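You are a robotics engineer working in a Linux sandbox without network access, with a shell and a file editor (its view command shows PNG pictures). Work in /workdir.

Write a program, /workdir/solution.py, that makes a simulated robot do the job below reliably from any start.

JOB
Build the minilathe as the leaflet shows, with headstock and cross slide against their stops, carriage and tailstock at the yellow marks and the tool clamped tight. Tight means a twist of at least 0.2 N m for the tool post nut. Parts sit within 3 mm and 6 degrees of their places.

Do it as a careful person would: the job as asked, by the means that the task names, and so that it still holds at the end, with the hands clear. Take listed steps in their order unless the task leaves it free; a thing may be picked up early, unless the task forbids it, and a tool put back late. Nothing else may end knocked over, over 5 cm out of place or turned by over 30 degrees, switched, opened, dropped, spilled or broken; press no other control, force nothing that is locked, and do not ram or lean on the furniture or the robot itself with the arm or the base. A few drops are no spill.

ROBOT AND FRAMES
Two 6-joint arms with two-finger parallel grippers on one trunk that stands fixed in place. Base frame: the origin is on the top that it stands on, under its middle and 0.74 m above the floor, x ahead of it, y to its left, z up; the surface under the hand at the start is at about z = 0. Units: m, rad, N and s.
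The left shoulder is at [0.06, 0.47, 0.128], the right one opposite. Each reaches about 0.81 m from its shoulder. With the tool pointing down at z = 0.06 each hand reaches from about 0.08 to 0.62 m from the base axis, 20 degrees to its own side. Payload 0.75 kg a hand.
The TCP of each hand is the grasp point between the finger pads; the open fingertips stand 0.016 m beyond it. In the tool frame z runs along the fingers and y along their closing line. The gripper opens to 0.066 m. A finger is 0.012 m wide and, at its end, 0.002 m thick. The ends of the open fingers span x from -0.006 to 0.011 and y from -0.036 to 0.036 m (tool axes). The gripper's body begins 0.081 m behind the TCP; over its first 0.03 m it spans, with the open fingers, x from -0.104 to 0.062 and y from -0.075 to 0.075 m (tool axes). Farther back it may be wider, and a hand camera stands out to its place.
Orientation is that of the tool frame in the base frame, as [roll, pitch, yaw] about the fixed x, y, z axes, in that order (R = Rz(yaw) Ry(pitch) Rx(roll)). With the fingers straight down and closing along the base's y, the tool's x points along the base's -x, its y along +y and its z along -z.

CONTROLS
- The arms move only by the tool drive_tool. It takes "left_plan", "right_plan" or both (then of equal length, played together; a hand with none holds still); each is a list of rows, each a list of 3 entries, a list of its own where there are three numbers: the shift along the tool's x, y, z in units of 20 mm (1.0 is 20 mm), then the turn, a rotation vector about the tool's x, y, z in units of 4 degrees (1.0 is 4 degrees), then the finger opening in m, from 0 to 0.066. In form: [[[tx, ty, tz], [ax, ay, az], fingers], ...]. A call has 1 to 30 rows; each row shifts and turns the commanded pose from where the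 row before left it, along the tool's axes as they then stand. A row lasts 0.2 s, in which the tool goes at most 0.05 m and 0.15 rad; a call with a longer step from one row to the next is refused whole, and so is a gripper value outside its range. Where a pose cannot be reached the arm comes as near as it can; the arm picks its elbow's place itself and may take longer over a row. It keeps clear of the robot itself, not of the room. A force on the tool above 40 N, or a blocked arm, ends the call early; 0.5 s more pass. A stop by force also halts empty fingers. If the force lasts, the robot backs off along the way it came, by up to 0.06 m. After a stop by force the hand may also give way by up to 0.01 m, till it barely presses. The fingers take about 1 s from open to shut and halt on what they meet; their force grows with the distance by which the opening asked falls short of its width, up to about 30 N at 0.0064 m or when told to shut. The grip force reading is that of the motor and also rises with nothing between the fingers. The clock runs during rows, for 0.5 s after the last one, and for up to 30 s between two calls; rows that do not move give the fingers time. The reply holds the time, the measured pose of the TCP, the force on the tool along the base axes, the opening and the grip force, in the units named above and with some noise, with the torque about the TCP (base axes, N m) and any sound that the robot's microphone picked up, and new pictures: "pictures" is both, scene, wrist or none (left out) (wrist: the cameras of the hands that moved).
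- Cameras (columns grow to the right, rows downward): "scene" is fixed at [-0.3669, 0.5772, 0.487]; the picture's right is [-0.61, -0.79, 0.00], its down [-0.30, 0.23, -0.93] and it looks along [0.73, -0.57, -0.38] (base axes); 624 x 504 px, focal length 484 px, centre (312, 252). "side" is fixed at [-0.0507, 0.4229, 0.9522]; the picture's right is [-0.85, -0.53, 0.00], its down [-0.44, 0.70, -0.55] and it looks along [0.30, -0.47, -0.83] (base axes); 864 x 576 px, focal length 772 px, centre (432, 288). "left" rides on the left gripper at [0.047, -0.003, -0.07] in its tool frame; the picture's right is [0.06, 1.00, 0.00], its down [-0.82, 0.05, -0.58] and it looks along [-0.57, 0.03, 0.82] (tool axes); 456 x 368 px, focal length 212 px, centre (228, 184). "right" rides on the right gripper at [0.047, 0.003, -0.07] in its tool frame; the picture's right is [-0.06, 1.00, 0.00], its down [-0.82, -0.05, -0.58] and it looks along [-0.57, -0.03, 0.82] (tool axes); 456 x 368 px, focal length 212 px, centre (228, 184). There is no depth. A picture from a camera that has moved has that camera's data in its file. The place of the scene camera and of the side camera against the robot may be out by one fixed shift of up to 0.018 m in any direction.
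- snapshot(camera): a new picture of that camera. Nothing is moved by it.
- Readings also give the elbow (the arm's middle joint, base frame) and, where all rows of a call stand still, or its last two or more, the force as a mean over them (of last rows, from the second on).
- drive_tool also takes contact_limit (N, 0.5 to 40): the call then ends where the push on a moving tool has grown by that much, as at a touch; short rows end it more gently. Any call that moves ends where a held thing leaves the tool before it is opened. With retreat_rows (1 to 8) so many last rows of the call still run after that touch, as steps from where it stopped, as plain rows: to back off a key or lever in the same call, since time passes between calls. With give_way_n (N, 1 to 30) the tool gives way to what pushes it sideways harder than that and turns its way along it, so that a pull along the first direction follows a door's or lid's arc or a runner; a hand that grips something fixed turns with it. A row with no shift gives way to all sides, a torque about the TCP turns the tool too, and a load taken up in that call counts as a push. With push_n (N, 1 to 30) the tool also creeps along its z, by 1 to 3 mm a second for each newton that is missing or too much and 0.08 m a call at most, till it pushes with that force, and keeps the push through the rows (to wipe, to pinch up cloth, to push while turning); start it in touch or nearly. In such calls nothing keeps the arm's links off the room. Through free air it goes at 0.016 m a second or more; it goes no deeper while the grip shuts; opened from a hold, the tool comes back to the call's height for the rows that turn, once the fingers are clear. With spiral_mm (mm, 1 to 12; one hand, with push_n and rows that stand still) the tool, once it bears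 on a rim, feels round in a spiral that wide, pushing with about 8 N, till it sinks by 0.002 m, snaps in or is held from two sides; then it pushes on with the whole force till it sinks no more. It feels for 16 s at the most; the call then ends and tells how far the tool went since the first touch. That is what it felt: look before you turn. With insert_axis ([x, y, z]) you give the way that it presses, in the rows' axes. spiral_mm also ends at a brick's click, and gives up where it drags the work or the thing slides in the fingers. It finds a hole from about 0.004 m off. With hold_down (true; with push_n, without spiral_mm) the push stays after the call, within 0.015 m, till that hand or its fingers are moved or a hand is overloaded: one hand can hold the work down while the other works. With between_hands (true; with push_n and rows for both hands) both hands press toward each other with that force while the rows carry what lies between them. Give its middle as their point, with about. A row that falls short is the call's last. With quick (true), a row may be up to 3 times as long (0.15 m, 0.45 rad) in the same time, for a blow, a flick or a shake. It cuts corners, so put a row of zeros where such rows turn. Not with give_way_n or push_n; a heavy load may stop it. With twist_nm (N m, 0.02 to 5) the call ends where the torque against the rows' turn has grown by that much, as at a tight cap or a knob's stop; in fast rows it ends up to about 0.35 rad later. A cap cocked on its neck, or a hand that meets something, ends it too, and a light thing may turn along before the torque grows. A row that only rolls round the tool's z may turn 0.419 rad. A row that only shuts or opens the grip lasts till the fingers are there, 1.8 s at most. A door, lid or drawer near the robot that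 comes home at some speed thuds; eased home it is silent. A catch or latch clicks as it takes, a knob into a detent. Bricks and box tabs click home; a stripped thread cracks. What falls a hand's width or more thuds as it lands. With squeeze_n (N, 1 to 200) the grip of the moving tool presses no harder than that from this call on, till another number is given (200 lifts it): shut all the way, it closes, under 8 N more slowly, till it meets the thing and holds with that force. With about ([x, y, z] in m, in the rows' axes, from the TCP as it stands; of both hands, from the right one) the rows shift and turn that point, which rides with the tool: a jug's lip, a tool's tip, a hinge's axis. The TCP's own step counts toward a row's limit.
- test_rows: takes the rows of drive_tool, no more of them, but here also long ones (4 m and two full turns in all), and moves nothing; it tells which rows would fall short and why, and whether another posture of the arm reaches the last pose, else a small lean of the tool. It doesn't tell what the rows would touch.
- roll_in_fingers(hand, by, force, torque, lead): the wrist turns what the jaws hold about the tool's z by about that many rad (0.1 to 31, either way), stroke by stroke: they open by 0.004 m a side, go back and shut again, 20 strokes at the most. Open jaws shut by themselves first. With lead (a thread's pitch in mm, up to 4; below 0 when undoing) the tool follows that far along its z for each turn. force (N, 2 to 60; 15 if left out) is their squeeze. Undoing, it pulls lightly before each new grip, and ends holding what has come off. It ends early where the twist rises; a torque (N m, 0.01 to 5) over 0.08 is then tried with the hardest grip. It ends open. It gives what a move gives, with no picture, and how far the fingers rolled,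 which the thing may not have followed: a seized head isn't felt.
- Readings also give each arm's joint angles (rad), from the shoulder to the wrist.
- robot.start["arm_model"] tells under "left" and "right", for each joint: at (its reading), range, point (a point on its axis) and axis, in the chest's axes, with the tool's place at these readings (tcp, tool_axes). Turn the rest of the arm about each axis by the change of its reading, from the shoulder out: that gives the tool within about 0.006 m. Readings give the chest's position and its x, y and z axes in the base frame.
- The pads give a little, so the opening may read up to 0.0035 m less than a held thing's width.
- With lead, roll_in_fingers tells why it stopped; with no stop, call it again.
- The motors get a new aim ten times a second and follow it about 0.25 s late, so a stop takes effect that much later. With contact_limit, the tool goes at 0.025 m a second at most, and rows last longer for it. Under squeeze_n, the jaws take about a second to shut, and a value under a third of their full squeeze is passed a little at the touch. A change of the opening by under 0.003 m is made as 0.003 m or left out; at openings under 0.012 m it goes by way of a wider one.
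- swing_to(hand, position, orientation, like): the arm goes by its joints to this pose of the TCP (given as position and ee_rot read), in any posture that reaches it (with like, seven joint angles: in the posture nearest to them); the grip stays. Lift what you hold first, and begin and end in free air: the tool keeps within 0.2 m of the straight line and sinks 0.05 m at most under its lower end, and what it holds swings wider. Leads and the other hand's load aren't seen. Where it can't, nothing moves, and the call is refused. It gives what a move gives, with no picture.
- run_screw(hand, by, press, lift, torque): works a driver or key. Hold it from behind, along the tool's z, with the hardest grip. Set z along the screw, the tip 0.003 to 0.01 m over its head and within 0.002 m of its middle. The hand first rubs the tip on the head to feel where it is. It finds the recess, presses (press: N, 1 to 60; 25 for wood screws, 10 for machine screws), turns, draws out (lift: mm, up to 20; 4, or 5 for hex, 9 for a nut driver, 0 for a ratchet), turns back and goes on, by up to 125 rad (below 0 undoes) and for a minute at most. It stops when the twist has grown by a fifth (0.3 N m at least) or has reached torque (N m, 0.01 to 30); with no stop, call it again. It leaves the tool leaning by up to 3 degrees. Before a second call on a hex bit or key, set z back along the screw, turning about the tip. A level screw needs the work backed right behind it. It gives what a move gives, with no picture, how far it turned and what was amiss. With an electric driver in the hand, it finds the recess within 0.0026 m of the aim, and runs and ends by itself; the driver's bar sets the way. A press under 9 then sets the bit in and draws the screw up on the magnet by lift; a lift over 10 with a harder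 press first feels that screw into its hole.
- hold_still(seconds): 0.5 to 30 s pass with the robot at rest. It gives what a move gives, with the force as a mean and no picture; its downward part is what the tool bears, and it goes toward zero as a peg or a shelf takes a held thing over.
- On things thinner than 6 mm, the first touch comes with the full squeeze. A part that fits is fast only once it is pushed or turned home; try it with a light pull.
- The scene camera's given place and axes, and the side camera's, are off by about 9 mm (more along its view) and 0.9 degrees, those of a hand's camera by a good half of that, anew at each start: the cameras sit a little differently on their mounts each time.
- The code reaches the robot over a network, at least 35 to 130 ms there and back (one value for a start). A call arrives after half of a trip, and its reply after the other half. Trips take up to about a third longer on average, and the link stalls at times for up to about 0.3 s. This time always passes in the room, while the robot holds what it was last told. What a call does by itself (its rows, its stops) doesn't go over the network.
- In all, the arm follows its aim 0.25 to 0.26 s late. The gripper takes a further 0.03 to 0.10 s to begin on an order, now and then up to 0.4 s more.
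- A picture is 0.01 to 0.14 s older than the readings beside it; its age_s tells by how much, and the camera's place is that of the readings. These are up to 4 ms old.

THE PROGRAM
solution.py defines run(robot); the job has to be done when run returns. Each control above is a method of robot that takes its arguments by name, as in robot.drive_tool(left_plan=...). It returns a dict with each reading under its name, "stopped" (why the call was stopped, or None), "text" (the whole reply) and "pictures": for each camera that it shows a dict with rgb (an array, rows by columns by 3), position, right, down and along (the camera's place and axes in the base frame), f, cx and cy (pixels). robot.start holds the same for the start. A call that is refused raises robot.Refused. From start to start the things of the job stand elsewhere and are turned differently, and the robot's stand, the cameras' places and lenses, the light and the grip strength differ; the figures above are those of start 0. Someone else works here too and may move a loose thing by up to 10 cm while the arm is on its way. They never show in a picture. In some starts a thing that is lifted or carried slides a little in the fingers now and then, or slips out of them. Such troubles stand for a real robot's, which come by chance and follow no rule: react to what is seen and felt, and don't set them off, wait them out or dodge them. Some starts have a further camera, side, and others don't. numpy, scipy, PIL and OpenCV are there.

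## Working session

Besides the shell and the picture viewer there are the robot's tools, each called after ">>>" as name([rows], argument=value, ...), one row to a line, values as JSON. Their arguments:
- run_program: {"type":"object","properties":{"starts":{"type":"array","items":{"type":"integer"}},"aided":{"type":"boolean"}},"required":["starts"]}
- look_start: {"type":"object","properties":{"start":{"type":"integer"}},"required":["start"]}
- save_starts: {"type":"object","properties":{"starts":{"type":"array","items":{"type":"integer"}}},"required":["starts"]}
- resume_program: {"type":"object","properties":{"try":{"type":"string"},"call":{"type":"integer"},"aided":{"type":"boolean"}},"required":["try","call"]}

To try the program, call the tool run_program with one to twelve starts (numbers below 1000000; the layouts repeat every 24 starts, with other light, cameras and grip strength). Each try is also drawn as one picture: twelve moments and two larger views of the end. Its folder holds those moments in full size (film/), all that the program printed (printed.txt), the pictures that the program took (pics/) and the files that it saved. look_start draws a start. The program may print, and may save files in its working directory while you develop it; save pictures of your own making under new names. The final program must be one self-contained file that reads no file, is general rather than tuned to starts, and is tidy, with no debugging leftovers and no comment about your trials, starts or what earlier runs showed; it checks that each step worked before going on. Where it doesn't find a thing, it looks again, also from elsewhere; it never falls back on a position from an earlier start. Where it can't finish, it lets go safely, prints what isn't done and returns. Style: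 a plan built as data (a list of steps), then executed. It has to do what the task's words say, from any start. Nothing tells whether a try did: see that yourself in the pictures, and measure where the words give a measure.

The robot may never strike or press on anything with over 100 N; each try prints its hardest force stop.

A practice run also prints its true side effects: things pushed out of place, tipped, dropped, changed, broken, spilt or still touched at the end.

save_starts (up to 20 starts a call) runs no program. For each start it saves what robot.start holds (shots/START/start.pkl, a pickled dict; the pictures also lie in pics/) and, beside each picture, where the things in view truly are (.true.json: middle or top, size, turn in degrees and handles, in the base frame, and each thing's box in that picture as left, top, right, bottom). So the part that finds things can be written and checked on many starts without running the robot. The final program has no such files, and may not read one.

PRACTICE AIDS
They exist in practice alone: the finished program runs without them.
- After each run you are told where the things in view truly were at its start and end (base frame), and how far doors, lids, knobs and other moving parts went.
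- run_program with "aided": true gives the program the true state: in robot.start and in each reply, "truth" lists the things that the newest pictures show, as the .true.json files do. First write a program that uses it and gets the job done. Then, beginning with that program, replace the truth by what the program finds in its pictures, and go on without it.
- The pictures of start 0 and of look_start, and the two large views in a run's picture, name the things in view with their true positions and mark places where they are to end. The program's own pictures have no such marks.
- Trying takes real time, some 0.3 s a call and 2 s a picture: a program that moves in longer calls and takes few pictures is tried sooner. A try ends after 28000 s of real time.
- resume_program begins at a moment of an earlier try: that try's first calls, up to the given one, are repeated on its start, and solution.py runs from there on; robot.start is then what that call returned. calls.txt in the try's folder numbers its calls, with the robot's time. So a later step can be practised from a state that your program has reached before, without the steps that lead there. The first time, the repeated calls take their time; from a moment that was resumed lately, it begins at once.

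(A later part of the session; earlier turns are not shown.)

```bash
cd /workdir && wc -l src/*.py && cat src/k_build.py
```

```text
   232 src/a_geo.py
   153 src/b_parts.py
   206 src/c_vis.py
   147 src/d_arm.py
   117 src/e_calib.py
   334 src/f_find.py
   129 src/g_world.py
   355 src/h_plan.py
   160 src/i_steps.py
   277 src/j_rig.py
   314 src/k_build.py
   329 src/l_job.py
  2753 total
from src.j_rig import *  # dev


# ---------------------------------------------------------------- handling parts

HOVER, CAPTURE, GREATEST_SHOVE, GREATEST_PULL = 0.4, 0.45, 14, 24
WRIST_TURN, WRIST_FRICTION, SNUG, TIGHT = 160 * DEG, 0.06, 0.13, 0.2
WIGGLE = np.array([(np.cos(angle), np.sin(angle)) for angle in np.arange(7) * 60 * DEG] + [(0, 0)])
DISC = np.array([spot for spot in 4 * even_points(260) - 2 if norm(spot) < 2])


class Lost(Trouble):
    """A thing isn't seen where it should be."""

    def __init__(self, thing):
        super().__init__(f"the {thing.name} isn't where it was")
        thing.missed = LOST


class Hands(Rig):
    """Takes, carries, sets down and mounts parts, by short moves with a look after each."""

    def expect(self, *things):
        """Makes sure that the last picture doesn't speak against some things' poses."""
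        for thing in things:
            if self.doubt(thing, 0.45) > 4:
                self.note("  lost", thing.name, self.s(thing))  # dev
                raise Lost(thing)

    def stir(self, thing, share):
        """Allows for a touch having moved a thing and all that carries it."""
        for link in thing.chain:
            self.world.loosen(link, share / 4 if link.name == "bed" else share)

    def reach_for(self, arm, part, grip, spare):
        """Goes to where the hand has a part before it, with room for each finger."""
        self.open_to(arm, grip.width + 2 * spare)
        self.go(arm, arm.solve(part.T @ grip.T @ shift(0, 0, -STAND_OFF)))
        self.expect(part)

    def take(self, move, part):
        """Goes to a part and grips it."""
        arm, source = move.arm, move.source
        self.world.put(part, source.askew.T if source.askew else source.path[-1], part.play, part.carrier)
        aimed = Grip(inv(part.T) @ source.path[-1] @ move.grip.T, move.grip.width)
        self.tag = "take " + part.name  # dev
        self.reach_for(arm, part, aimed, source.gap)
        self.note("  standoff", arm.name, gap(part.T @ aimed.T @ shift(0, 0, -STAND_OFF), arm.tool()) / six(1, 1), self.s(part))  # dev
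        turned, lead = other_way_round(part, [self.picture], self.obstacles(part))
        self.note("  way round", round(lead, 1))  # dev
        if lead > TELLTALE and not part.carrier:
            self.world.put(part, turned, LYING)
            raise Trouble(f"the {part.name} lies the other way round")
        self.hand_over(arm, part, move.grip, self.close_in(arm, part, aimed, (22, 9, 3)))

    def close_in(self, arm, part, grip, distances=()):
        """Brings the open fingers round a part by way of some distances from it, and shuts them. Returns their offset."""
        opening = arm.fingers
        try:
            for back in (*distances, 0, 0, 0):
                self.stir(part, 0.1)
                self.shift_to(arm, part.T @ grip.T @ shift(0, 0, -back))
                self.expect(part)
                off = gap(np.eye(4), inv(part.T @ grip.T) @ arm.tool())
                if norm(off[:3]) < 1.0:
                    break
            if norm(off[:3]) > 3.5:
                raise Trouble(f"the fingers don't get round the {part.name}")
            self.set_fingers(arm, 0)
            self.note("  gripped", off / six(1, 1), self.s(part), "width", round(arm.width, 1), grip.width)  # dev
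            if not -3.5 < arm.width - grip.width < 2:
                self.set_fingers(arm, opening)
                raise Lost(part)
        except Trouble:
            self.shift_to(arm, arm.tool() @ shift(0, 0, -STAND_OFF))
            raise
        return gap(np.eye(4), inv(part.T @ grip.T) @ arm.tool())

    def hand_over(self, arm, part, grip, offset):
        """Enters a part as held; the fingers have taken up some of their offset from the grip."""
        held = stepped(grip.T, offset * (1, 0, 1, 0, 1, 0))
        self.world.put(part, arm.tool() @ inv(held), play_in_hand(held), arm)

    def drag(self, move, bed):
        """Grips the bed and draws it over the table, pulling the harder the more it lags."""
        arm, grip, pull = move.arm, move.grip, np.zeros(3)
        at = apply(grip.T, FINGERTIP)[0]
        points = apply(move.target.path, at * X)
        self.tag = "drag"  # dev
        self.reach_for(arm, bed, grip, PICK_GAP)
        self.close_in(arm, bed, grip, (22, 9))
        try:
            for _ in range(2 * len(points) + 6):
                start, lefts = apply(arm.tool(), FINGERTIP), points - apply(bed.T, at * X)
                if norm(lefts[-1]) < DRAG_STRIDE / 3:
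                    break
                left = lefts[min(norm(lefts).argmin() + 1, len(lefts) - 1)]
                stride = unit(left) * min(norm(left), DRAG_STRIDE)
                self.shift_to(arm, dragged(bed.T, at, stride) @ grip.T, look=False, learn=0, push=pull, about=FINGERTIP)
                gain = (apply(arm.tool(), FINGERTIP) - start) * (1, 1, 0)
                self.world.put(bed, dragged(bed.T, at, gain), LEVEL)
                self.look(arm)
                self.note("    drag", stride, gain, "pull", pull, "force", self.last["force"], bed.T[:2, 3], round(np.arctan2(bed.T[1, 0], bed.T[0, 0]) / DEG, 1), self.s(bed), round(arm.width, 1))  # dev
                self.expect(bed)
                pull = pull + 0.3 * (stride - gain)
                pull = unit(pull) * min(norm(pull), GREATEST_PULL)
        finally:
            self.drive(arm, [arm.q], look=False, learn=0)
            self.set_fingers(arm, OPEN)
            self.world.loosen(bed, 2)
            self.draw_back(arm, bed)

    def carry(self, arm, T, **options):
        """Moves the held part straight to a nearby pose."""
        part = self.held(arm)
        self.shift_to(arm, T @ inv(arm.eye() @ part.local), **options)
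        self.expect(part)

    def lift(self, arm):
        part = self.held(arm)
        start, arm.load, trim = part.T, WEIGHTS.get(part.name, 0.3), arm.trim
        for height in (LIFT / 3, LIFT):
            self.world.loosen(part, 0.7)
            self.carry(arm, moved(start, height * Z), learn=0.4 * (height == LIFT))
        self.note("  lifted", gap(moved(start, height * Z), part.T) / six(1, 1), self.s(part), "trim", (arm.trim - trim) / DEG)  # dev

    def bring(self, arm, T):
        """Takes the held part round the things to a pose."""
        part = self.held(arm)
        before = part.local  # dev
        self.world.loosen(part, 0.3)
        self.go(arm, arm.solve(T @ inv(arm.eye() @ part.local)))
        self.expect(part)
        self.note("  brought", gap(T, part.T) / six(1, 1), self.s(part), "slip", gap(before, part.local) / six(1, 1))  # dev

    def let_go(self, arm, T, part_play, carrier=None):
        """Releases the held part, which is to stay at a pose, draws the hand back and sees that it has."""
        part, width = self.held(arm), arm.width
        arm.load = 0
        self.drive(arm, [arm.q], look=False, learn=0)
        self.world.put(part, T, part_play, carrier)
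        postures = arm.solve(arm.tool() @ pose(np.outer((0, 0.3, 0.6, 1), -STAND_OFF * Z)))
        spares = [spare for spare in (8, 5) if arm_room(arm, postures, min(width + 2 * spare, OPEN), self.obstacles(part)).min() > 2]
        self.set_fingers(arm, width + 2 * max(spares + [RELEASE_GAP]))
        self.draw_back(arm, part)

    def draw_back(self, arm, part):
        start = arm.tool()
        for back in (12, STAND_OFF):
            self.stir(part, 0.4)
            self.shift_to(arm, start @ shift(0, 0, -back))
        self.expect(part)
        self.get_clear(arm)

    def set_down(self, arm, place):
        part, rest = self.held(arm), place.path[-1]
        self.tag = "set down " + part.name  # dev
        self.bring(arm, place.path[0])
        for height in (14, 5):
            self.carry(arm, moved(rest, height * Z))
        for _ in range(4):
            before = part.T[2, 3]
            self.carry(arm, moved(rest, (before - rest[2, 3] - 2.5) * Z), learn=0)
            if part.T[2, 3] > before - 1 or part.T[2, 3] < rest[2, 3] - 2:
                break
        self.note("  down", gap(rest, part.T) / six(1, 1))  # dev
        self.let_go(arm, part.T, LYING)
        self.note("  lies", gap(rest, part.T) / six(1, 1), self.s(part))  # dev

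    def put_away(self, arm):
        """Sets the held part down wherever it will lie, as it's held."""
        part = self.held(arm)
        things = self.obstacles(part)
        for ups in (RESTS[part.name], [X, Y, Z, -X, -Y, -Z], [part.T[2, :3]]):
            move = plan_move(self.arms, part, [Place(part.T[None], 0, kind="slot")], rests(part, things, ups), things, self.picture, self.hold(arm))
            if move:
                return self.set_down(arm, move.target)
        raise Trouble(f"there's no place for the {part.name}")

    def hold(self, arm):
        """An arm with the grip that it holds its part in."""
        return arm, Grip(inv(self.held(arm).T) @ arm.tool(), arm.width)

    def line_up(self, arm, step, onto):
        """Brings the held part along the step's approach to just before the opening."""
        part, hover = self.held(arm), HOVER * Z * step.slides
        stages = [(LINE_UP, 1)] * 2 * (step.approach[2] < LIFT) + [(LINE_UP, 0.35), (LINE_UP, 0)] + [(2, 0)] * 3
        for short, share in stages:
            self.carry(arm, moved(step.pose_at(part, onto, step.depth + short), hover + share * onto.T[:3, :3] @ step.approach))
            self.expect(onto)
            now, aside, angle = step.errors(part, onto)
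            self.note("    line", round(now - step.depth, 1), aside - hover, round(angle / DEG, 1), self.s(part, onto))  # dev
            if short < LINE_UP and norm(aside - hover) < 0.7 and angle < 1 * DEG:
                break

    def push_in(self, arm, step, onto, end):
        """Moves the held part along its way till it's a distance short of its seat. Returns whether it got there.

        Each time that it's blocked before the opening, the opening is sought where it's then likeliest to be. Once it's
        in, it steers what it's mounted on back to its place.
        """
        part, stalls, origin = self.held(arm), 0, onto.T
        way = origin[:3, :3] @ step.way
        across = np.linalg.svd(way[None])[2][1:]
        bias = HOVER * Z * step.slides
        guesses, odds = bias + DISC @ across, np.exp(-norm(DISC) / 0.45)
        firm = step.backed and step.kind != "mark" and end == 0
        for _ in range(32):
            short = step.errors(part, onto)[0]
            inside = step.depth - short
            home = way_home(onto) * (inside > 3 and end < step.depth)
            left = short - end + firm * max(home @ way - 0.4, 0)
            if abs(left) < (6 if end > 20 else 0.4 if firm else 0.7) + 0.7 * (stalls > 0):
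                return True
            if stalls > (3 if inside > 2 else 8) or norm(gap(origin, onto.T)[:3]) > GREATEST_SHOVE:
                break
            stride = max(min(left + 0.8 * firm, 2.5 if stalls else max(1.5 - inside, 1.5) if inside < 2 else 1 + 2 * inside, 40), -12)
            tool = moved(step.pose_at(part, onto, short - stride), bias + np.clip(across @ home, -2, 2) @ across) @ inv(arm.eye() @ part.local)
            before = apply(part.T, step.lead)
            self.stir(onto, 0.3)
            self.world.loosen(part, 0.15)
            if stalls:
                postures = arm.solve(moved(tool, 0.7 * WIGGLE @ across - np.outer(np.linspace(stride, 0, len(WIGGLE)) * 0.6, way)))
                push = way * np.sign(stride) * min(stalls, 4) * step.backed
                self.drive(arm, postures, learn=0, push=push, about=apply(inv(tool) @ part.T, step.lead))
            else:
                self.shift_to(arm, tool, learn=0)
            self.expect(part, onto)
            now, aside, angle = step.errors(part, onto)
            gain = (apply(part.T, step.lead) - before) @ way if firm and now < 1.5 else short - now
            stalls = stalls + 1 if gain / stride < 0.3 and (now < step.depth + 1.5 or abs(stride) > 2.4) else 0
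            if now < step.depth - 2:
                bias = 0.6 * bias + 0.4 * aside
            elif stalls:
                odds = odds * (1 - 0.8 * np.exp(-0.5 * (norm(guesses - aside) / CAPTURE) ** 2))
                bias = guesses[(np.exp(-0.5 * (norm(guesses[:, None] - guesses) / CAPTURE) ** 2) @ odds).argmax()]
            self.note("    push", round(stride, 1), "->", round(now, 1), aside, round(angle / DEG, 1), stalls, "bias", bias, "onto", gap(origin, onto.T)[:3], self.s(part, onto))  # dev
        return False

    def withdraw(self, arm, step, onto):
        """Takes the held part back out into free air."""
        self.push_in(arm, step, onto, step.depth + LINE_UP)
        self.carry(arm, moved(self.held(arm).T, onto.T[:3, :3] @ step.approach))

    def mount(self, move, step, onto):
        """Puts the held part onto its seat, or as far toward it as the move goes."""
        arm, part = move.arm, self.held(move.arm)
        self.tag = "mount " + part.name  # dev
        if not step.has_entered(part, onto):
            self.bring(arm, move.target.path[0])
            self.expect(onto)
            self.line_up(arm, step, onto)
        end = min(step.depth - 2.5, step.errors(part, onto)[0]) if step.kind == "screw" else move.target.short
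        if not self.push_in(arm, step, onto, end) and not step.has_entered(part, onto, step.hold):
            self.withdraw(arm, step, onto)
            raise Trouble(f"the {part.name} doesn't go in")
        if step.kind == "screw":
            self.screw(arm, step, onto)
        self.let_go(arm, step.pose_at(part, onto, step.errors(part, onto)[0]), step.play, onto)
        now, aside, angle = step.errors(part, onto)  # dev
        self.note("  released", round(now, 1), aside, round(angle / DEG, 1), self.s(part))  # dev

    def steer_home(self, arm, onto):
        """By the part that is held on them, draws the parts under it back to their places, as long as they follow."""
        for share in (1, 1.5, 1.5):
            home = way_home(onto)
            if norm(home) > 0.9:
                self.stir(onto, 0.5)
                self.carry(arm, moved(self.held(arm).T, share * home), learn=0)
                self.note("    steered", way_home(onto))  # dev
            if norm(way_home(onto)) > norm(home) - 0.2 and norm(home) < 1.5:
                break

    def stroke(self, arm, step, onto):
        """Turns the held nut till the wrist's range ends or the pads begin to slip. Returns the greatest twist."""
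        nut, twists = self.held(arm), [0, 0]
        start = nut.local
        while arm.q[5] < WRIST_TURN - 5 * DEG and (np.array(twists) > SNUG).sum() < 7 and min(twists[-2:]) < 1.8 * TIGHT:
            angle = 5 if max(twists[-2:]) > SNUG else 16 if step.errors(nut, onto)[0] < 1.6 else 80
            self.stir(onto, 0.3)
            self.world.loosen(nut, 0.4)
            self.roll(arm, min(angle * DEG, WRIST_TURN - arm.q[5]))
            twists.append(arm.twist)
            now, aside, angle = step.errors(nut, onto)  # dev
            self.note("    roll", round(arm.q[5] / DEG), "lag", round((arm.aim - arm.q)[5] / DEG, 2), "twist", round(arm.twist, 2), "short", round(now, 2), "walk", gap(start, nut.local)[:3], "home", way_home(onto)[:2], self.s(nut, onto), round(arm.width, 1), [t["yaw"] for t in self.last["truth"] or [] if "nut" in str(t)])  # dev
            self.expect(nut)
            if norm(gap(start, nut.local)[:3]) > 2.5:
                break
        self.roll(arm, arm.q[5] - arm.aim[5], look=False)
        return np.convolve(twists, (0.5, 0.5)).max()

    def wind_back(self, arm, step, onto):
        """Lets go of the nut, turns the wrist back and grips the nut again."""
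        nut = self.held(arm)
        grip = min(grips(nut.name), key=lambda grip: grip.T[2, 2] + grip.cost)
        self.world.put(nut, step.pose_at(nut, onto, step.errors(nut, onto)[0]), step.play, onto)
        self.set_fingers(arm, grip.width + 2 * PICK_GAP)
        self.roll(arm, -WRIST_TURN - arm.q[5])
        turned = Thing(nut.name, nut.shape, arm.tool() @ inv(grip.T))
        self.world.put(nut, step.pose_at(turned, onto, step.errors(nut, onto)[0]), step.play, onto)
        self.hand_over(arm, nut, grip, self.close_in(arm, nut, grip))

    def screw(self, arm, step, onto):
        """Turns the held nut down, stroke by stroke, till two strokes have found it tight with something to spare."""
        arm.load, twists = 0, []
        for _ in range(16):
            self.checkpoint(step)  # dev
            twists.append(self.stroke(arm, step, onto))
            self.note("   stroke", twists[-1])  # dev
            self.wind_back(arm, step, onto)
            self.steer_home(arm, onto)
            if (np.array(twists) > TIGHT + WRIST_FRICTION).sum() > 1 or (np.array(twists) > SNUG).sum() > 5:
                break
        self.tight = max(twists) > TIGHT + WRIST_FRICTION
```

```bash
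cd /workdir && cat src/l_job.py
```

```text
from src.k_build import *  # dev


# ---------------------------------------------------------------- the job

# How near its seat a part has to be: the first figure, and each next one after a further try to do better.
PLACED_WITHIN, PLACED_ANGLE = (1.3, 1.7, 2.1, 2.4), 4 * DEG
TRIES, MISSED = 9, 20


@contextmanager
def remembered(part, tool):
    """Notes the tool's pose on a part if trouble comes of it, so that the next try is made in another way."""
    try:
        yield
    except Trouble:
        part.failed_tries += (tool,)
        raise


class Builder(Hands):
    """Works through the plan, each time from how things are seen to stand."""

    def __init__(self, robot):
        super().__init__(robot)
        self.parts, self.corrections, self.moved, self.tight = {}, dict.fromkeys(PLAN, 0), [], False

    def named(self, name):
        for thing in self.world.things:
            if thing.name == name:
                return thing
        raise Trouble(f"no {name} is to be seen")

    def step_of(self, part):
        return max((step for step in PLAN if step.part == part.name), key=lambda step: self.parts.get(step) is part)

    def loose(self):
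        return [thing for thing in self.world.things if thing.name in PINCHES and not thing.carrier]

    def part_for(self, step):
        """The thing that a step mounts; it's looked for again if it hasn't been found yet."""
        if step not in self.parts:
            free = [thing for thing in self.world.things if thing.name == step.part and thing not in self.parts.values()]
            free = free or self.find([step.part], self.survey(self.arms, RANDOM.uniform(-12, 4)))
            if not free:
                raise Trouble(f"no {step.part} is to be seen")
            self.parts[step] = min(free, key=lambda thing: norm(thing.middle - apply(self.named(step.onto).T, step.seat[:3, 3])))
            if step.has_entered(self.parts[step], self.named(step.onto)):
                self.settle(self.parts[step], self.parts[step].T)
        return self.parts[step]

    def is_mounted(self, step):
        return step in self.parts and isinstance(self.parts[step].carrier, Thing)

    def is_done(self, step):
        if not self.is_mounted(step):
            return False
        part = self.parts[step]
        short, aside, angle = step.errors(part, part.carrier)
        within = PLACED_WITHIN[min(self.corrections[step], len(PLACED_WITHIN) - 1)]
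        return abs(short) < within and norm(aside) < PLACED_WITHIN[-1] and angle < PLACED_ANGLE and (self.tight or step.kind != "screw")

    def measure(self, step, pictures):
        """Puts a mounted part where along its way some pictures bear it out best."""
        part = self.parts[step]
        onto, others, start = part.carrier, self.obstacles(part), part.local
        pictures = [picture for picture in pictures if picture.may_show(part)]

        def worth(local):
            part.local = local
            return sum(e.length * (e.support() - 0.5) for e in fit(part, pictures, others, [1], 0.3 * step.play))

        trials = [inv(onto.T) @ step.pose_at(part, onto, short) for short in np.arange(0, min(step.depth, 22), 2)]
        gains = np.array([worth(local) for local in trials]) - worth(start)
        part.local = start
        if gains.max() > TELLTALE:
            self.note("  measured", part.name, gains.round())  # dev
            self.world.put(part, onto.T @ trials[gains.argmax()], step.play, onto)
            for picture in pictures:
                self.see(picture)

    def inspect(self, steps, spots, distance):
        """Measures afresh, in views of some spots, how far some steps' parts are from their seats."""
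        self.tag = "inspect"  # dev
        before = self.report(steps)  # dev
        for step in steps:
            part = self.parts[step]
            self.world.put(part, step.pose_at(part, part.carrier, step.errors(part, part.carrier)[0]), step.play, part.carrier)
        pictures = [picture for spot in spots for picture in self.views(spot, distance, 2)]
        for step in steps:
            self.measure(step, pictures)
        self.note("  inspected", before, "\n             ->", self.report(steps))  # dev

    def report(self, steps):  # dev
        return " ".join("%s %.1f/%.1f/%.1f" % (s.part[:5], e[0], norm(e[1]), e[2] / DEG) for s in steps if self.is_mounted(s) for e in [s.errors(self.parts[s], self.parts[s].carrier)])  # dev

    def refit(self, thing, pictures):
        """Looks in pictures for a thing, and for what carries it, near their poses. Returns whether it's seen there."""
        thing.missed, borne, length = 0, 0, 0
        for picture in pictures:
            for link in reversed(thing.chain):
                self.world.follow(picture, link, 3)
        for picture in pictures:
            self.see(picture)
            borne, length = borne - self.doubt(thing), length + self.support.get(thing, (0, 0))[1]
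        self.note("  refit", thing.name, round(borne), round(length))  # dev
        return borne > 0 and length > 30

    def find_again(self, thing):
        """Looks for a lost thing where it was, then round about, then on the whole table; it's kept clear of meanwhile."""
        spot, riders = thing.middle, [other for other in self.world.things if thing in other.chain]
        self.tag = "find " + thing.name  # dev
        thing.missed = LOST
        pictures = self.views(spot, 40 + min(thing.shape.radius, 90), 3)
        for rider in riders:
            rider.missed = 0
        if self.refit(thing, pictures):
            return None if thing.carrier else self.settle(thing, thing.T)
        for rider in riders:
            rider.missed = LOST
        if thing.name in FIXTURES:
            search = Search(self.survey(self.arms), self.sighted())
            found = [find_fixture(search, thing.name, *(spot[:2, None] + (-140, 140)), 180).thing]
        else:
            pictures += self.views(spot, 190, 4)
            found = (pictures and self.find([thing.name], pictures, spot)
                     or self.find([thing.name], self.survey(self.arms, RANDOM.uniform(-12, 4))))
        if not found:
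            raise Trouble(f"no {thing.name} is to be seen")
        self.world.things = [other for other in self.world.things if other not in found]
        self.settle(thing, found[0].T)
        for rider in riders:
            rider.missed = 0

    def settle(self, thing, T):
        """Enters a thing that has been found, as mounted if it's seen to be."""
        self.world.put(thing, T, LEVEL if thing.name in FIXTURES else LYING)
        self.parts = {step: part for step, part in self.parts.items() if part is not thing}
        for step, onto in product(PLAN, self.world.things):
            if (step.part, step.onto) == (thing.name, onto.name) and step.has_entered(thing, onto):
                self.world.put(thing, T, step.play, onto)
                self.parts[step] = thing

    def places(self, step, part, onto):
        """Where a step's part can be taken, and where it's to be brought."""
        if step.has_entered(part, onto):
            return ([Place(part.T[None] @ twin, PICK_GAP, 0, "slot") for twin in symmetries(part.name)],
                    seat_places(step, onto, step.errors(part, onto)[0]))
        return pick_places(part), seat_places(step, onto)

    def choose(self, part, sources, targets):
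        """The next move that brings a part toward one of the targets, with the grip that it's held in, if it is."""
        arm = part.carrier if isinstance(part.carrier, Arm) else None
        move = plan_move(self.arms, part, sources, targets, self.obstacles(part), self.picture, arm and self.hold(arm))
        if not move:
            if arm:
                self.free_hand(arm)
            raise Trouble(f"the {part.name} can't be reached")
        self.note(" plan", part.name, move.arm.name, "cost", round(move.cost, 1), move.target.kind, move.target.short, "w", round(move.grip.width), "askew" * bool(move.source.askew), "odd" * (move.grip.cost > 1.9), "tilt", *(round(np.degrees(np.arccos(-(p.path[-1] @ move.grip.T)[2, 2]))) for p in (move.source, move.target)))  # dev
        return move

    def pick_up(self, part, sources, targets):
        move = self.choose(part, sources, targets)
        with remembered(part, move.source.path[-1] @ move.grip.T):
            self.take(move, part)
            if move.source.kind != "slot":
                self.lift(move.arm)

    def set_aside(self, part, avoided):
        """Moves a loose part to a free place well away from the lathe and from some other things."""
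        self.note(" ASIDE", part.name)  # dev
        self.moved.append(part)
        targets = rests(part, self.obstacles(part), RESTS[part.name][:1] + [part.T[2, :3]], avoided + [self.named("bed")])
        self.pick_up(part, pick_places(part), targets)
        move = self.choose(part, pick_places(part), targets)
        self.set_down(move.arm, move.target)

    def blocker(self, part, sources, targets):
        """A loose thing that lies in a part's way to its seat, or without which alone the hand would have room."""
        others = [thing for thing in self.loose() if thing is not part]
        for other in in_the_way(others, apply(targets[0].path, part_skin(part.shape)), 5):
            return other
        for places in (sources, targets):
            if not fitting(self.arms, places, grips(part.name), self.obstacles(part)):
                for other in sorted(others, key=lambda thing: norm(thing.middle - places[0].path[-1, :3, 3]))[:3]:
                    if other not in self.moved and fitting(self.arms, places, grips(part.name), self.obstacles(part, other)):
                        return other
        return None

    def make_room(self):
        """Brings the bed one move nearer to where all seats are in reach, or moves a part that the lathe would hem in.

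        Returns whether there was anything to do.
        """
        bed, loose = self.named("bed"), self.loose()
        fixed = self.obstacles(bed, *loose)
        found = not buildable(self.arms, bed.T, fixed) and plan_drag(self.arms, bed, fixed, loose)
        if found:
            move, blockers = found
            self.note(" DRAG", move.arm.name, len(move.target.path), move.target.path[-1][:2], [t.name for t in blockers])  # dev
            swept = [Thing(bed.name, bed.shape, T) for T in move.target.path]
            self.set_aside(blockers[0], swept) if blockers else self.drag(move, bed)
            return True
        for (step, _, built), part in product(rehearsal(bed.T), loose):
            if part.name == step.part:
                sources = [place for place in pick_places(part) if not place.askew]
                now, then = (fitting(self.arms, sources, grips(part.name), things) for things in (self.obstacles(part), fixed + built))
                if now and not then and self.moved.count(part) < 2:
                    self.set_aside(part, [])
                    return True
        return False

    def advance(self, step):
        """Brings a step's part one move nearer to its seat."""
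        part, onto = self.part_for(step), self.named(step.onto)
        if part.carrier is onto and step.errors(part, onto)[0] < 4:
            self.inspect([step], [part.middle], 45 + part.shape.radius)
            if self.is_done(step):
                return
            self.expect(part)
            self.corrections[step] += 1
        if not isinstance(part.carrier, Arm):
            other = self.blocker(part, *self.places(step, part, onto))
            if other:
                return self.set_aside(other, [part])
            self.pick_up(part, *self.places(step, part, onto))
        move = self.choose(part, *self.places(step, part, onto))
        with remembered(part, move.target.path[-1] @ move.grip.T):
            self.set_down(move.arm, move.target) if move.target.kind == "rest" else self.mount(move, step, onto)

    def free_hand(self, arm):
        """Lets go of the held part where it will stay: in its opening if it's far enough in, or else on the table."""
        part = self.held(arm)
        step = self.step_of(part)
        onto = self.named(step.onto)
        if step.has_entered(part, onto, step.hold):
            self.let_go(arm, part.T, step.play, onto)
        else:
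            if step.has_entered(part, onto, -LINE_UP):
                self.withdraw(arm, step, onto)
            self.put_away(arm)

    def recover(self):
        """Finds again whatever has slipped in the fingers or out of them, or isn't where it was."""
        for arm in filter(self.held, self.arms):
            part = self.held(arm)
            self.set_fingers(arm, 0)
            if arm.width < 3:
                self.note("  DROPPED", part.name, part.middle)  # dev
                step, arm.load = self.step_of(part), 0
                fall = cast(self.obstacles(), part.middle, -Z[None])[0][0] - 12
                self.world.put(part, moved(part.T, -Z * fall * (not step.has_entered(part, self.named(step.onto)))), LYING)
                part.missed = LOST
            elif part.missed > MISSED and not self.world.follow(self.picture, part, 3):
                part.missed = LOST
                self.free_hand(arm)
                part.missed = LOST
            elif any(thing.missed == LOST for thing in self.obstacles()) or not self.may_go_on(self.step_of(part)):
                self.free_hand(arm)
        while not any(map(self.held, self.arms)):
            lost = [thing for thing in self.world.things if thing.missed > MISSED]
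            if not lost:
                break
            self.note("  MISSED", [(t.name, round(t.missed, 0)) for t in lost])  # dev
            self.find_again(min(lost, key=lambda thing: len(thing.chain)))

    def may_go_on(self, step):
        """Whether a step has its part and all steps before it have theirs mounted."""
        return step in self.parts and all(map(self.is_mounted, PLAN[:PLAN.index(step)]))

    def next_step(self):
        """The step whose part is in a hand, or else the first one that isn't done."""
        held = [step for step, part in self.parts.items() if isinstance(part.carrier, Arm)]
        return next(iter(held + [step for step in PLAN if not self.is_done(step)]), None)

    def prepare(self):
        """Makes room till there's nothing more to do."""
        for _ in range(TRIES):
            try:
                self.recover()
                self.checkpoint(PLAN[0])  # dev
                if not self.make_room():
                    return
            except Trouble as error:
                print(f"making room: {error}")

    def build(self):
        """Does the next step again and again, till a last look finds all done or one has failed too often."""
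        tries, reviewed = dict.fromkeys(PLAN + [None], 0), False
        while max(tries.values()) < TRIES:
            step = self.next_step()
            try:
                self.recover()
                step = self.next_step()
                self.checkpoint(step or PLAN[-1])  # dev
                if step:
                    reviewed = False
                    self.advance(step)
                elif reviewed:
                    return
                else:
                    self.inspect(PLAN, apply(self.named("bed").T, [(x, 0, 80) for x in (-100, 0, 105)]), 110)
                    reviewed = True
            except Trouble as error:
                print(f"{step.part if step else 'last look'}: {error}")
            tries[step] += 1

    def finish(self):
        """Lets go of whatever is held and takes the hands clear."""
        self.deadline += TIME_TO_LET_GO
        for arm in self.arms * 2 if self.world else ():
            with suppress(Trouble, OutOfTime):
                if self.held(arm):
                    self.free_hand(arm)
                if norm(arm.q - arm.parked) > 8 * DEG:
                    self.go(arm, arm.parked, look=False)


def run(robot):
    builder = Builder(robot)
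    try:
        builder.explore()
        builder.prepare()
        builder.build()
    except (Trouble, OutOfTime) as error:
        print(f"Giving up: {error}")
    builder.finish()
    left = [f"{step.part} on {step.onto}" for step in PLAN if not builder.is_done(step)]
    print("Not done: " + ", ".join(left) if left else "The lathe is built.")
```

```bash
cd /workdir && cat src/j_rig.py
```

```text
from src.i_steps import *  # dev
import pickle, time  # dev
np.set_printoptions(precision=2, suppress=True, linewidth=190)  # dev


# ---------------------------------------------------------------- moving and looking

class Trouble(Exception):
    """Something didn't go as expected; the step is taken up again from how things then stand."""


class OutOfTime(Exception):
    """The job has taken far longer than it should."""


TIME_LIMIT, TIME_TO_LET_GO = 5000, 400
# The stations of the survey: turns of the waist, and for each in turn the reaches and rolls of the hand.
SURVEY = {"right": (2, 24, 46, 68), "left": (26, 47, 68)}
SWEEPS = ((310, 165), (310, 0), (460, 80), (460, -90)), ((460, -165), (460, 0), (310, -80), (310, 90))
# Where on the table each large thing is looked for: ranges of x and y, and the greatest turn.
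FIXTURES = {"leaflet": ((440, 640), (-240, 100), 12), "bed": ((60, 500), (-400, 140), 180),
            "left tray": ((180, 460), (60, 300), 24), "right tray": ((180, 460), (-560, -300), 24),
            "back tray": ((360, 560), (-340, -20), 24)}
SCENERY = ("room", "leaflet", "robot")


class Rig:
    """The robot in its world: moves the arms, takes pictures and finds things."""

    def __init__(self, robot):
        self.robot, self.world = robot, None
        self.arms = [Arm(name, robot.start) for name in SURVEY]
        self.picture, self.support, self.deadline = None, {}, robot.start["time"] + TIME_LIMIT
        self.log, self.time, self.calls, self.tag, self.truth = [], 0, 0, "", []  # dev

    def note(self, *words):  # dev
        print(f"{self.time:6.0f} c{self.calls} p{len(self.log)}", *words, flush=True)  # dev

    def s(self, *things):  # dev
        return " ".join("%.2f/%.0f" % self.support.get(t, (0, 0)) for t in things)  # dev

    def held(self, arm):
        return next((thing for thing in self.world.things if thing.carrier is arm), None)

    def obstacles(self, *but):
        return [thing for thing in self.world.things if thing not in but and not isinstance(thing.carrier, Arm)]

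    def sighted(self):
        return [thing for thing in self.obstacles() if thing.missed < LOST]

    def send(self, arm, rows, aims, look=False):
        """Has an arm follow rows that end at joint aims, and takes a picture at the end if asked to look."""
        for first in range(0, len(rows), 30):
            last = min(first + 30, len(rows))
            options = {"pictures": "wrist"} if look and last == len(rows) else {}
            try:
                reply = self.robot.drive_tool(**{arm.name + "_plan": rows[first:last]}, **options)
            except self.robot.Refused as error:
                raise Trouble(f"the {arm.name} arm refuses: {error}")
            self.keep_truth(reply.get("truth") or [])  # dev
            self.time, self.calls = reply["time"], self.calls + 1  # dev
            arm.read(reply)
            arm.aim = aims[last - 1]
            if reply["time"] > self.deadline:
                raise OutOfTime("time is up")
            if reply["stopped"] or "out of reach" in reply["text"]:
                self.note("STOP", reply["stopped"], reply["text"][-200:].replace("\n", " "))  # dev
                arm.aim, arm.anchored = arm.q, False
                raise Trouble(f"the {arm.name} arm stopped short")
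            if "sound" in reply["text"] or "heard" in reply["text"]: self.note("SOUND", reply["text"][-200:].replace("\n", " "))  # dev
        self.last = dict(trim=arm.trim, aim=arm.aim, force=reply[arm.name + "_force"], truth=reply.get("truth"))  # dev
        if look:
            self.picture = HandPicture(arm, reply["pictures"][arm.name])
            self.see(self.picture)

    def drive(self, arm, postures, look=True, learn=0.4, **push):
        """Takes an arm through postures, a row or more to each, and learns a share of how far it ends off the last."""
        aims, lead = arm.aims(np.array(postures), **push)
        self.send(arm, *arm.rows(np.r_[aims, aims[-1:]]), look)
        arm.trim = np.clip(arm.trim + learn * (arm.q - postures[-1]) * np.abs(lead), -1.5 * DEG, 1.5 * DEG)
        return self.picture

    def roll(self, arm, angle, look=True):
        """Turns a hand about its own axis."""
        shares = np.r_[np.linspace(0, 1, int(abs(angle) / 0.25) + 2), 1]
        rows = [[[0, 0, 0], [0, 0, share * float(angle) / (4 * DEG)], arm.fingers / 1000] for share in np.diff(shares).tolist()]
        self.send(arm, rows, arm.aim + np.outer(shares[1:] * angle, np.arange(6) == 5), look)

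    def doubt(self, thing, expected=FAIR_SUPPORT):
        """By how many edge marks the last picture falls short of an expected support for a thing."""
        support, length = self.support.get(thing, (0, 0))
        return (expected - support) * length

    def see(self, picture):
        """Brings the world up to date by a picture, following things that have been shifted a little."""
        if self.world:
            picture.mask_fingers()
            watched = [thing for thing in self.world.things if thing.name not in SCENERY and thing.missed < LOST]
            self.support = self.world.see(picture, watched)
            for thing in sorted(self.support, key=self.doubt, reverse=True)[:2]:
                movers = [thing] + [link for link in thing.chain[1:] if link.carrier]
                before = [link.T for link in movers], self.support[thing]  # dev
                if self.doubt(thing) > 3 and thing.name not in CRADLES and any(self.world.follow(picture, link) for link in movers):
                    self.support = self.world.see(picture, watched)
                    self.note("  followed", thing.name, np.round(before[1], 2), self.s(thing), *(gap(T, link.T) / six(1, 1) for T, link in zip(before[0], movers)))  # dev
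            for thing in self.support:
                thing.missed = max(thing.missed + self.doubt(thing, 0.25 if thing.name in CRADLES else 0.4), 0)
        self.log.append(dict(self.last, tag=self.tag, call=self.calls, time=self.time, arm=picture.arm.name, q=picture.q, width=picture.width, T=picture.T, tool=picture.arm.tool(), calibration=picture.arm.calibration, mount=picture.arm.mount, f=picture.f, jpg=cv2.imencode(".jpg", picture.rgb, [cv2.IMWRITE_JPEG_QUALITY, 96, cv2.IMWRITE_JPEG_SAMPLING_FACTOR, cv2.IMWRITE_JPEG_SAMPLING_FACTOR_444])[1], things=[(t.name, t.T, getattr(t.carrier, "name", None), self.support.get(t)) for t in self.world.things] if self.world else []))  # dev

    def anchor(self, arm):
        """Makes the robot's own aim for an arm the one that is kept here."""
        T = arm.frames(arm.aim)[0]
        with suppress(self.robot.Refused):
            arm.read(self.robot.swing_to(hand=arm.name, position=(T[:3, 3] / 1000).tolist(),
                                         orientation=Rotation.from_matrix(T[:3, :3]).as_euler("xyz").tolist()))
            arm.anchored = True
            self.calls += 1  # dev

    def go(self, arm, goal, look=True):
        """Moves an arm round the things to a posture, slowly where it comes near them; the other arm waits aside."""
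        if not np.isfinite(goal).all():
            raise Trouble(f"the {arm.name} arm can't reach")
        for other in self.arms:
            if other is not arm and norm(other.q - other.parked) > 8 * DEG and goal is not arm.parked:
                self.go(other, other.parked, look=False)
        found = route(arm, goal, self.obstacles(), self.held(arm))
        if not found:
            raise Trouble(f"the {arm.name} arm has no free way")
        postures, gaps = np.r_[[arm.q], found[0]], found[1]
        rows = np.r_[0, np.cumsum(duration(arm, postures[:-1], postures[1:]) / np.clip(gaps / AMPLE, 0.3, 0.95))]
        times = np.r_[np.arange(0.5, rows[-1] - 0.8), max(rows[-1] - 0.3, 0), rows[-1]]
        postures = np.transpose([np.interp(times, rows, joint) for joint in postures.T])
        picture = self.drive(arm, postures, look and arm.anchored, learn=0.25)
        if not arm.anchored:
            self.anchor(arm)
            picture = self.drive(arm, [goal], look)
        return picture

    def shift_to(self, arm, T, look=True, **options):
        """Moves the tool straight to a nearby pose."""
        start = arm.tool()
        change = gap(start, T)
        count = int(max(norm(change[:3]) / 9, norm(change[3:]) / (3 * DEG))) + 1
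        postures = arm.solve(nudge(start, np.outer(np.arange(1, count + 1) / count, change)))
        if not np.isfinite(postures).all():
            raise Trouble(f"the {arm.name} arm can't reach")
        return self.drive(arm, postures, look, **options)

    def set_fingers(self, arm, opening, look=False):
        arm.fingers = float(min(opening, OPEN))
        self.send(arm, [[[0, 0, 0], [0, 0, 0], arm.fingers / 1000]], [arm.aim], look)

    def look(self, arm):
        self.set_fingers(arm, arm.fingers, look=True)

    def get_clear(self, arm):
        """Takes an empty hand just far enough away that nothing is between its fingers or beside them."""
        tool = arm.tool()
        tools = np.r_[tool @ pose(np.outer((20, 40, 70, 100), -Z)), moved(tool, np.outer((40, 80, 140), Z))]
        postures = np.array([q for q in (arm.q, *arm.solve(tools), arm.parked) if np.isfinite(q[0])])
        gaps = np.min([arm_room(arm, postures, opening, self.obstacles()) for opening in np.linspace(0, OPEN, 5)], 0)
        first = np.minimum(gaps, 7).argmax()
        if first:
            self.go(arm, postures[first])

    def open_to(self, arm, opening):
        """Sets the fingers of an empty hand, in free air."""
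        if abs(min(opening, OPEN) - arm.fingers) > 1:
            self.get_clear(arm)
            self.set_fingers(arm, opening)

    def survey(self, arms, aside=0):
        """Pictures of the whole table from well above it."""
        pictures = []
        for arm in arms:
            self.open_to(arm, OPEN)
            for n, waist in enumerate(SURVEY[arm.name]):
                for reach, roll in SWEEPS[(n + bool(aside)) % 2]:
                    goal = arm.station(waist + aside, reach, roll)
                    with suppress(Trouble):
                        pictures.append(self.go(arm, goal) if self.world else self.drive(arm, [goal]))
            self.go(arm, arm.parked, look=False) if self.world else self.drive(arm, [arm.parked], look=False)
        return pictures

    def explore(self):
        """Calibrates the arms and finds the room, the trays, the bed and the parts."""
        for arm in self.arms:
            self.anchor(arm)
            self.drive(arm, [arm.parked], look=False)
        pictures = self.survey(self.arms)
        self.world = world = World(self.arms, calibrate(self.arms, pictures))
        for shape, T in [(TRUNK, shift())] + [(ARM_FOOT, shift(*arm.shoulder[:2])) for arm in self.arms]:
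            world.put(Thing("robot", shape, T), T, FIXED)
        search, missing = Search(pictures, world.things), [step.part for step in PLAN]
        for name, ranges in FIXTURES.items():
            thing = find_fixture(search, name, *ranges).thing
            world.put(thing, thing.T, FIXED if name in SCENERY else LEVEL)
            search.explain(thing)
            for part, cradle in CRADLES.get(name, ()):
                T = thing.T @ cradle
                find = search.polish(part, T, search.views_of(apply(T, SHAPES[part].centre), 8))
                if find.support > FAIR_SUPPORT:
                    world.put(find.thing, find.thing.T, LYING)
                    missing.remove(part)
        self.room = find_room(search)
        world.put(self.room, self.room.T, FIXED)
        del search
        for picture in pictures:
            world.see(picture, [thing for thing in world.things if thing.name not in SCENERY])
        for picture in pictures:
            world.change_posture(picture.arm, picture.q + np.pi)
            picture.T = picture.arm.camera(picture.q)
        self.note("missing", missing)  # dev
        for thing in self.find(missing, pictures):
            missing.remove(thing.name)
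        if missing:
            self.find(missing, self.survey(self.arms, -9))

    def views(self, spot, distance, count, earlier=()):
        """Makes some earlier pictures of a spot up to a number, from other sides."""
        pictures = list(earlier)
        for arm in sorted(self.arms, key=lambda arm: norm(arm.shoulder - spot)):
            while len(pictures) < count and not self.held(arm):
                goal = viewpoint(arm, spot, distance, self.obstacles(), [p.T[:3, 3] for p in pictures])
                if goal is None:
                    break
                try:
                    self.open_to(arm, OPEN)
                    pictures.append(self.go(arm, goal))
                except Trouble:
                    break
        return pictures

    def examine(self, thing, names, earlier, others):
        """Looks closely at a roughly placed thing. Returns the named parts that it may be, each in its likeliest pose."""
        self.tag = "inspect " + thing.name  # dev
        close, others = self.views(thing.middle, 25 + thing.shape.radius, 3), self.sighted() + others
        search = Search(close + earlier, others)
        finds = rivals(search, thing, names, list(range(len(search.pictures))))
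        if max(finds).support < CLEAR_SUPPORT:
            finds += identify(search, thing.middle, sorted(set(names)))
        best = max(finds).thing
        for count in (3, 5, 7):
            close = self.views(best.middle, 25 + best.shape.radius, count, close)
            fit(best, close, others, (2, 1.2, 0.8), LYING)
            turned, lead = other_way_round(best, close, others)
            self.note("   way round", best.name, len(close), round(lead, 1))  # dev
            best.local = turned if lead > 0 else best.local
            if abs(lead) > TELLTALE:
                break
        self.note("close", thing.name, thing.middle, len(close), [(f.thing.name, round(f.evidence), round(float(f.support), 2)) for f in finds])  # dev
        return [find for find in finds if find.support > FAIR_SUPPORT]

    def find(self, names, pictures, around=None):
        """Looks for parts in some pictures, then closely at each place where one seems to lie. Returns those found."""
        corner = self.room.T[:2, 3]
        low, high = np.array([-20, corner[1]]), corner + (0, 965)
        if around is not None:
            low, high = np.maximum(low, around[:2] - 170), np.minimum(high, around[:2] + 170)
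        search = Search(pictures, self.sighted())
        places = find_parts(search, names, search.spots(low, high, 12 + 2 * len(names)))
        self.note("rough", [[(f.thing.name, round(f.evidence), round(float(f.support), 2)) for f in finds] for finds in places])  # dev
        places = [finds for finds in places if any(find in finds for find in share_out(places, names))]
        rough = sorted((max(finds).thing for finds in places), key=lambda thing: (thing.middle[1] < 0, thing.middle[1]))
        backing = {thing: [pictures[n] for n in search.views_of(thing.middle, 3)] for thing in rough}
        del search
        for thing in rough:
            self.world.put(thing, thing.T, FIXED)
            thing.missed = LOST
        try:
            places = [self.examine(thing, names, backing[thing], [other for other in rough if other is not thing]) for thing in rough]
        finally:
            self.world.things = [thing for thing in self.world.things if thing not in rough]
        found = [find.thing for find in share_out(places, names)]
        for thing in found:
            self.world.put(thing, thing.T, LYING)
        return found
```

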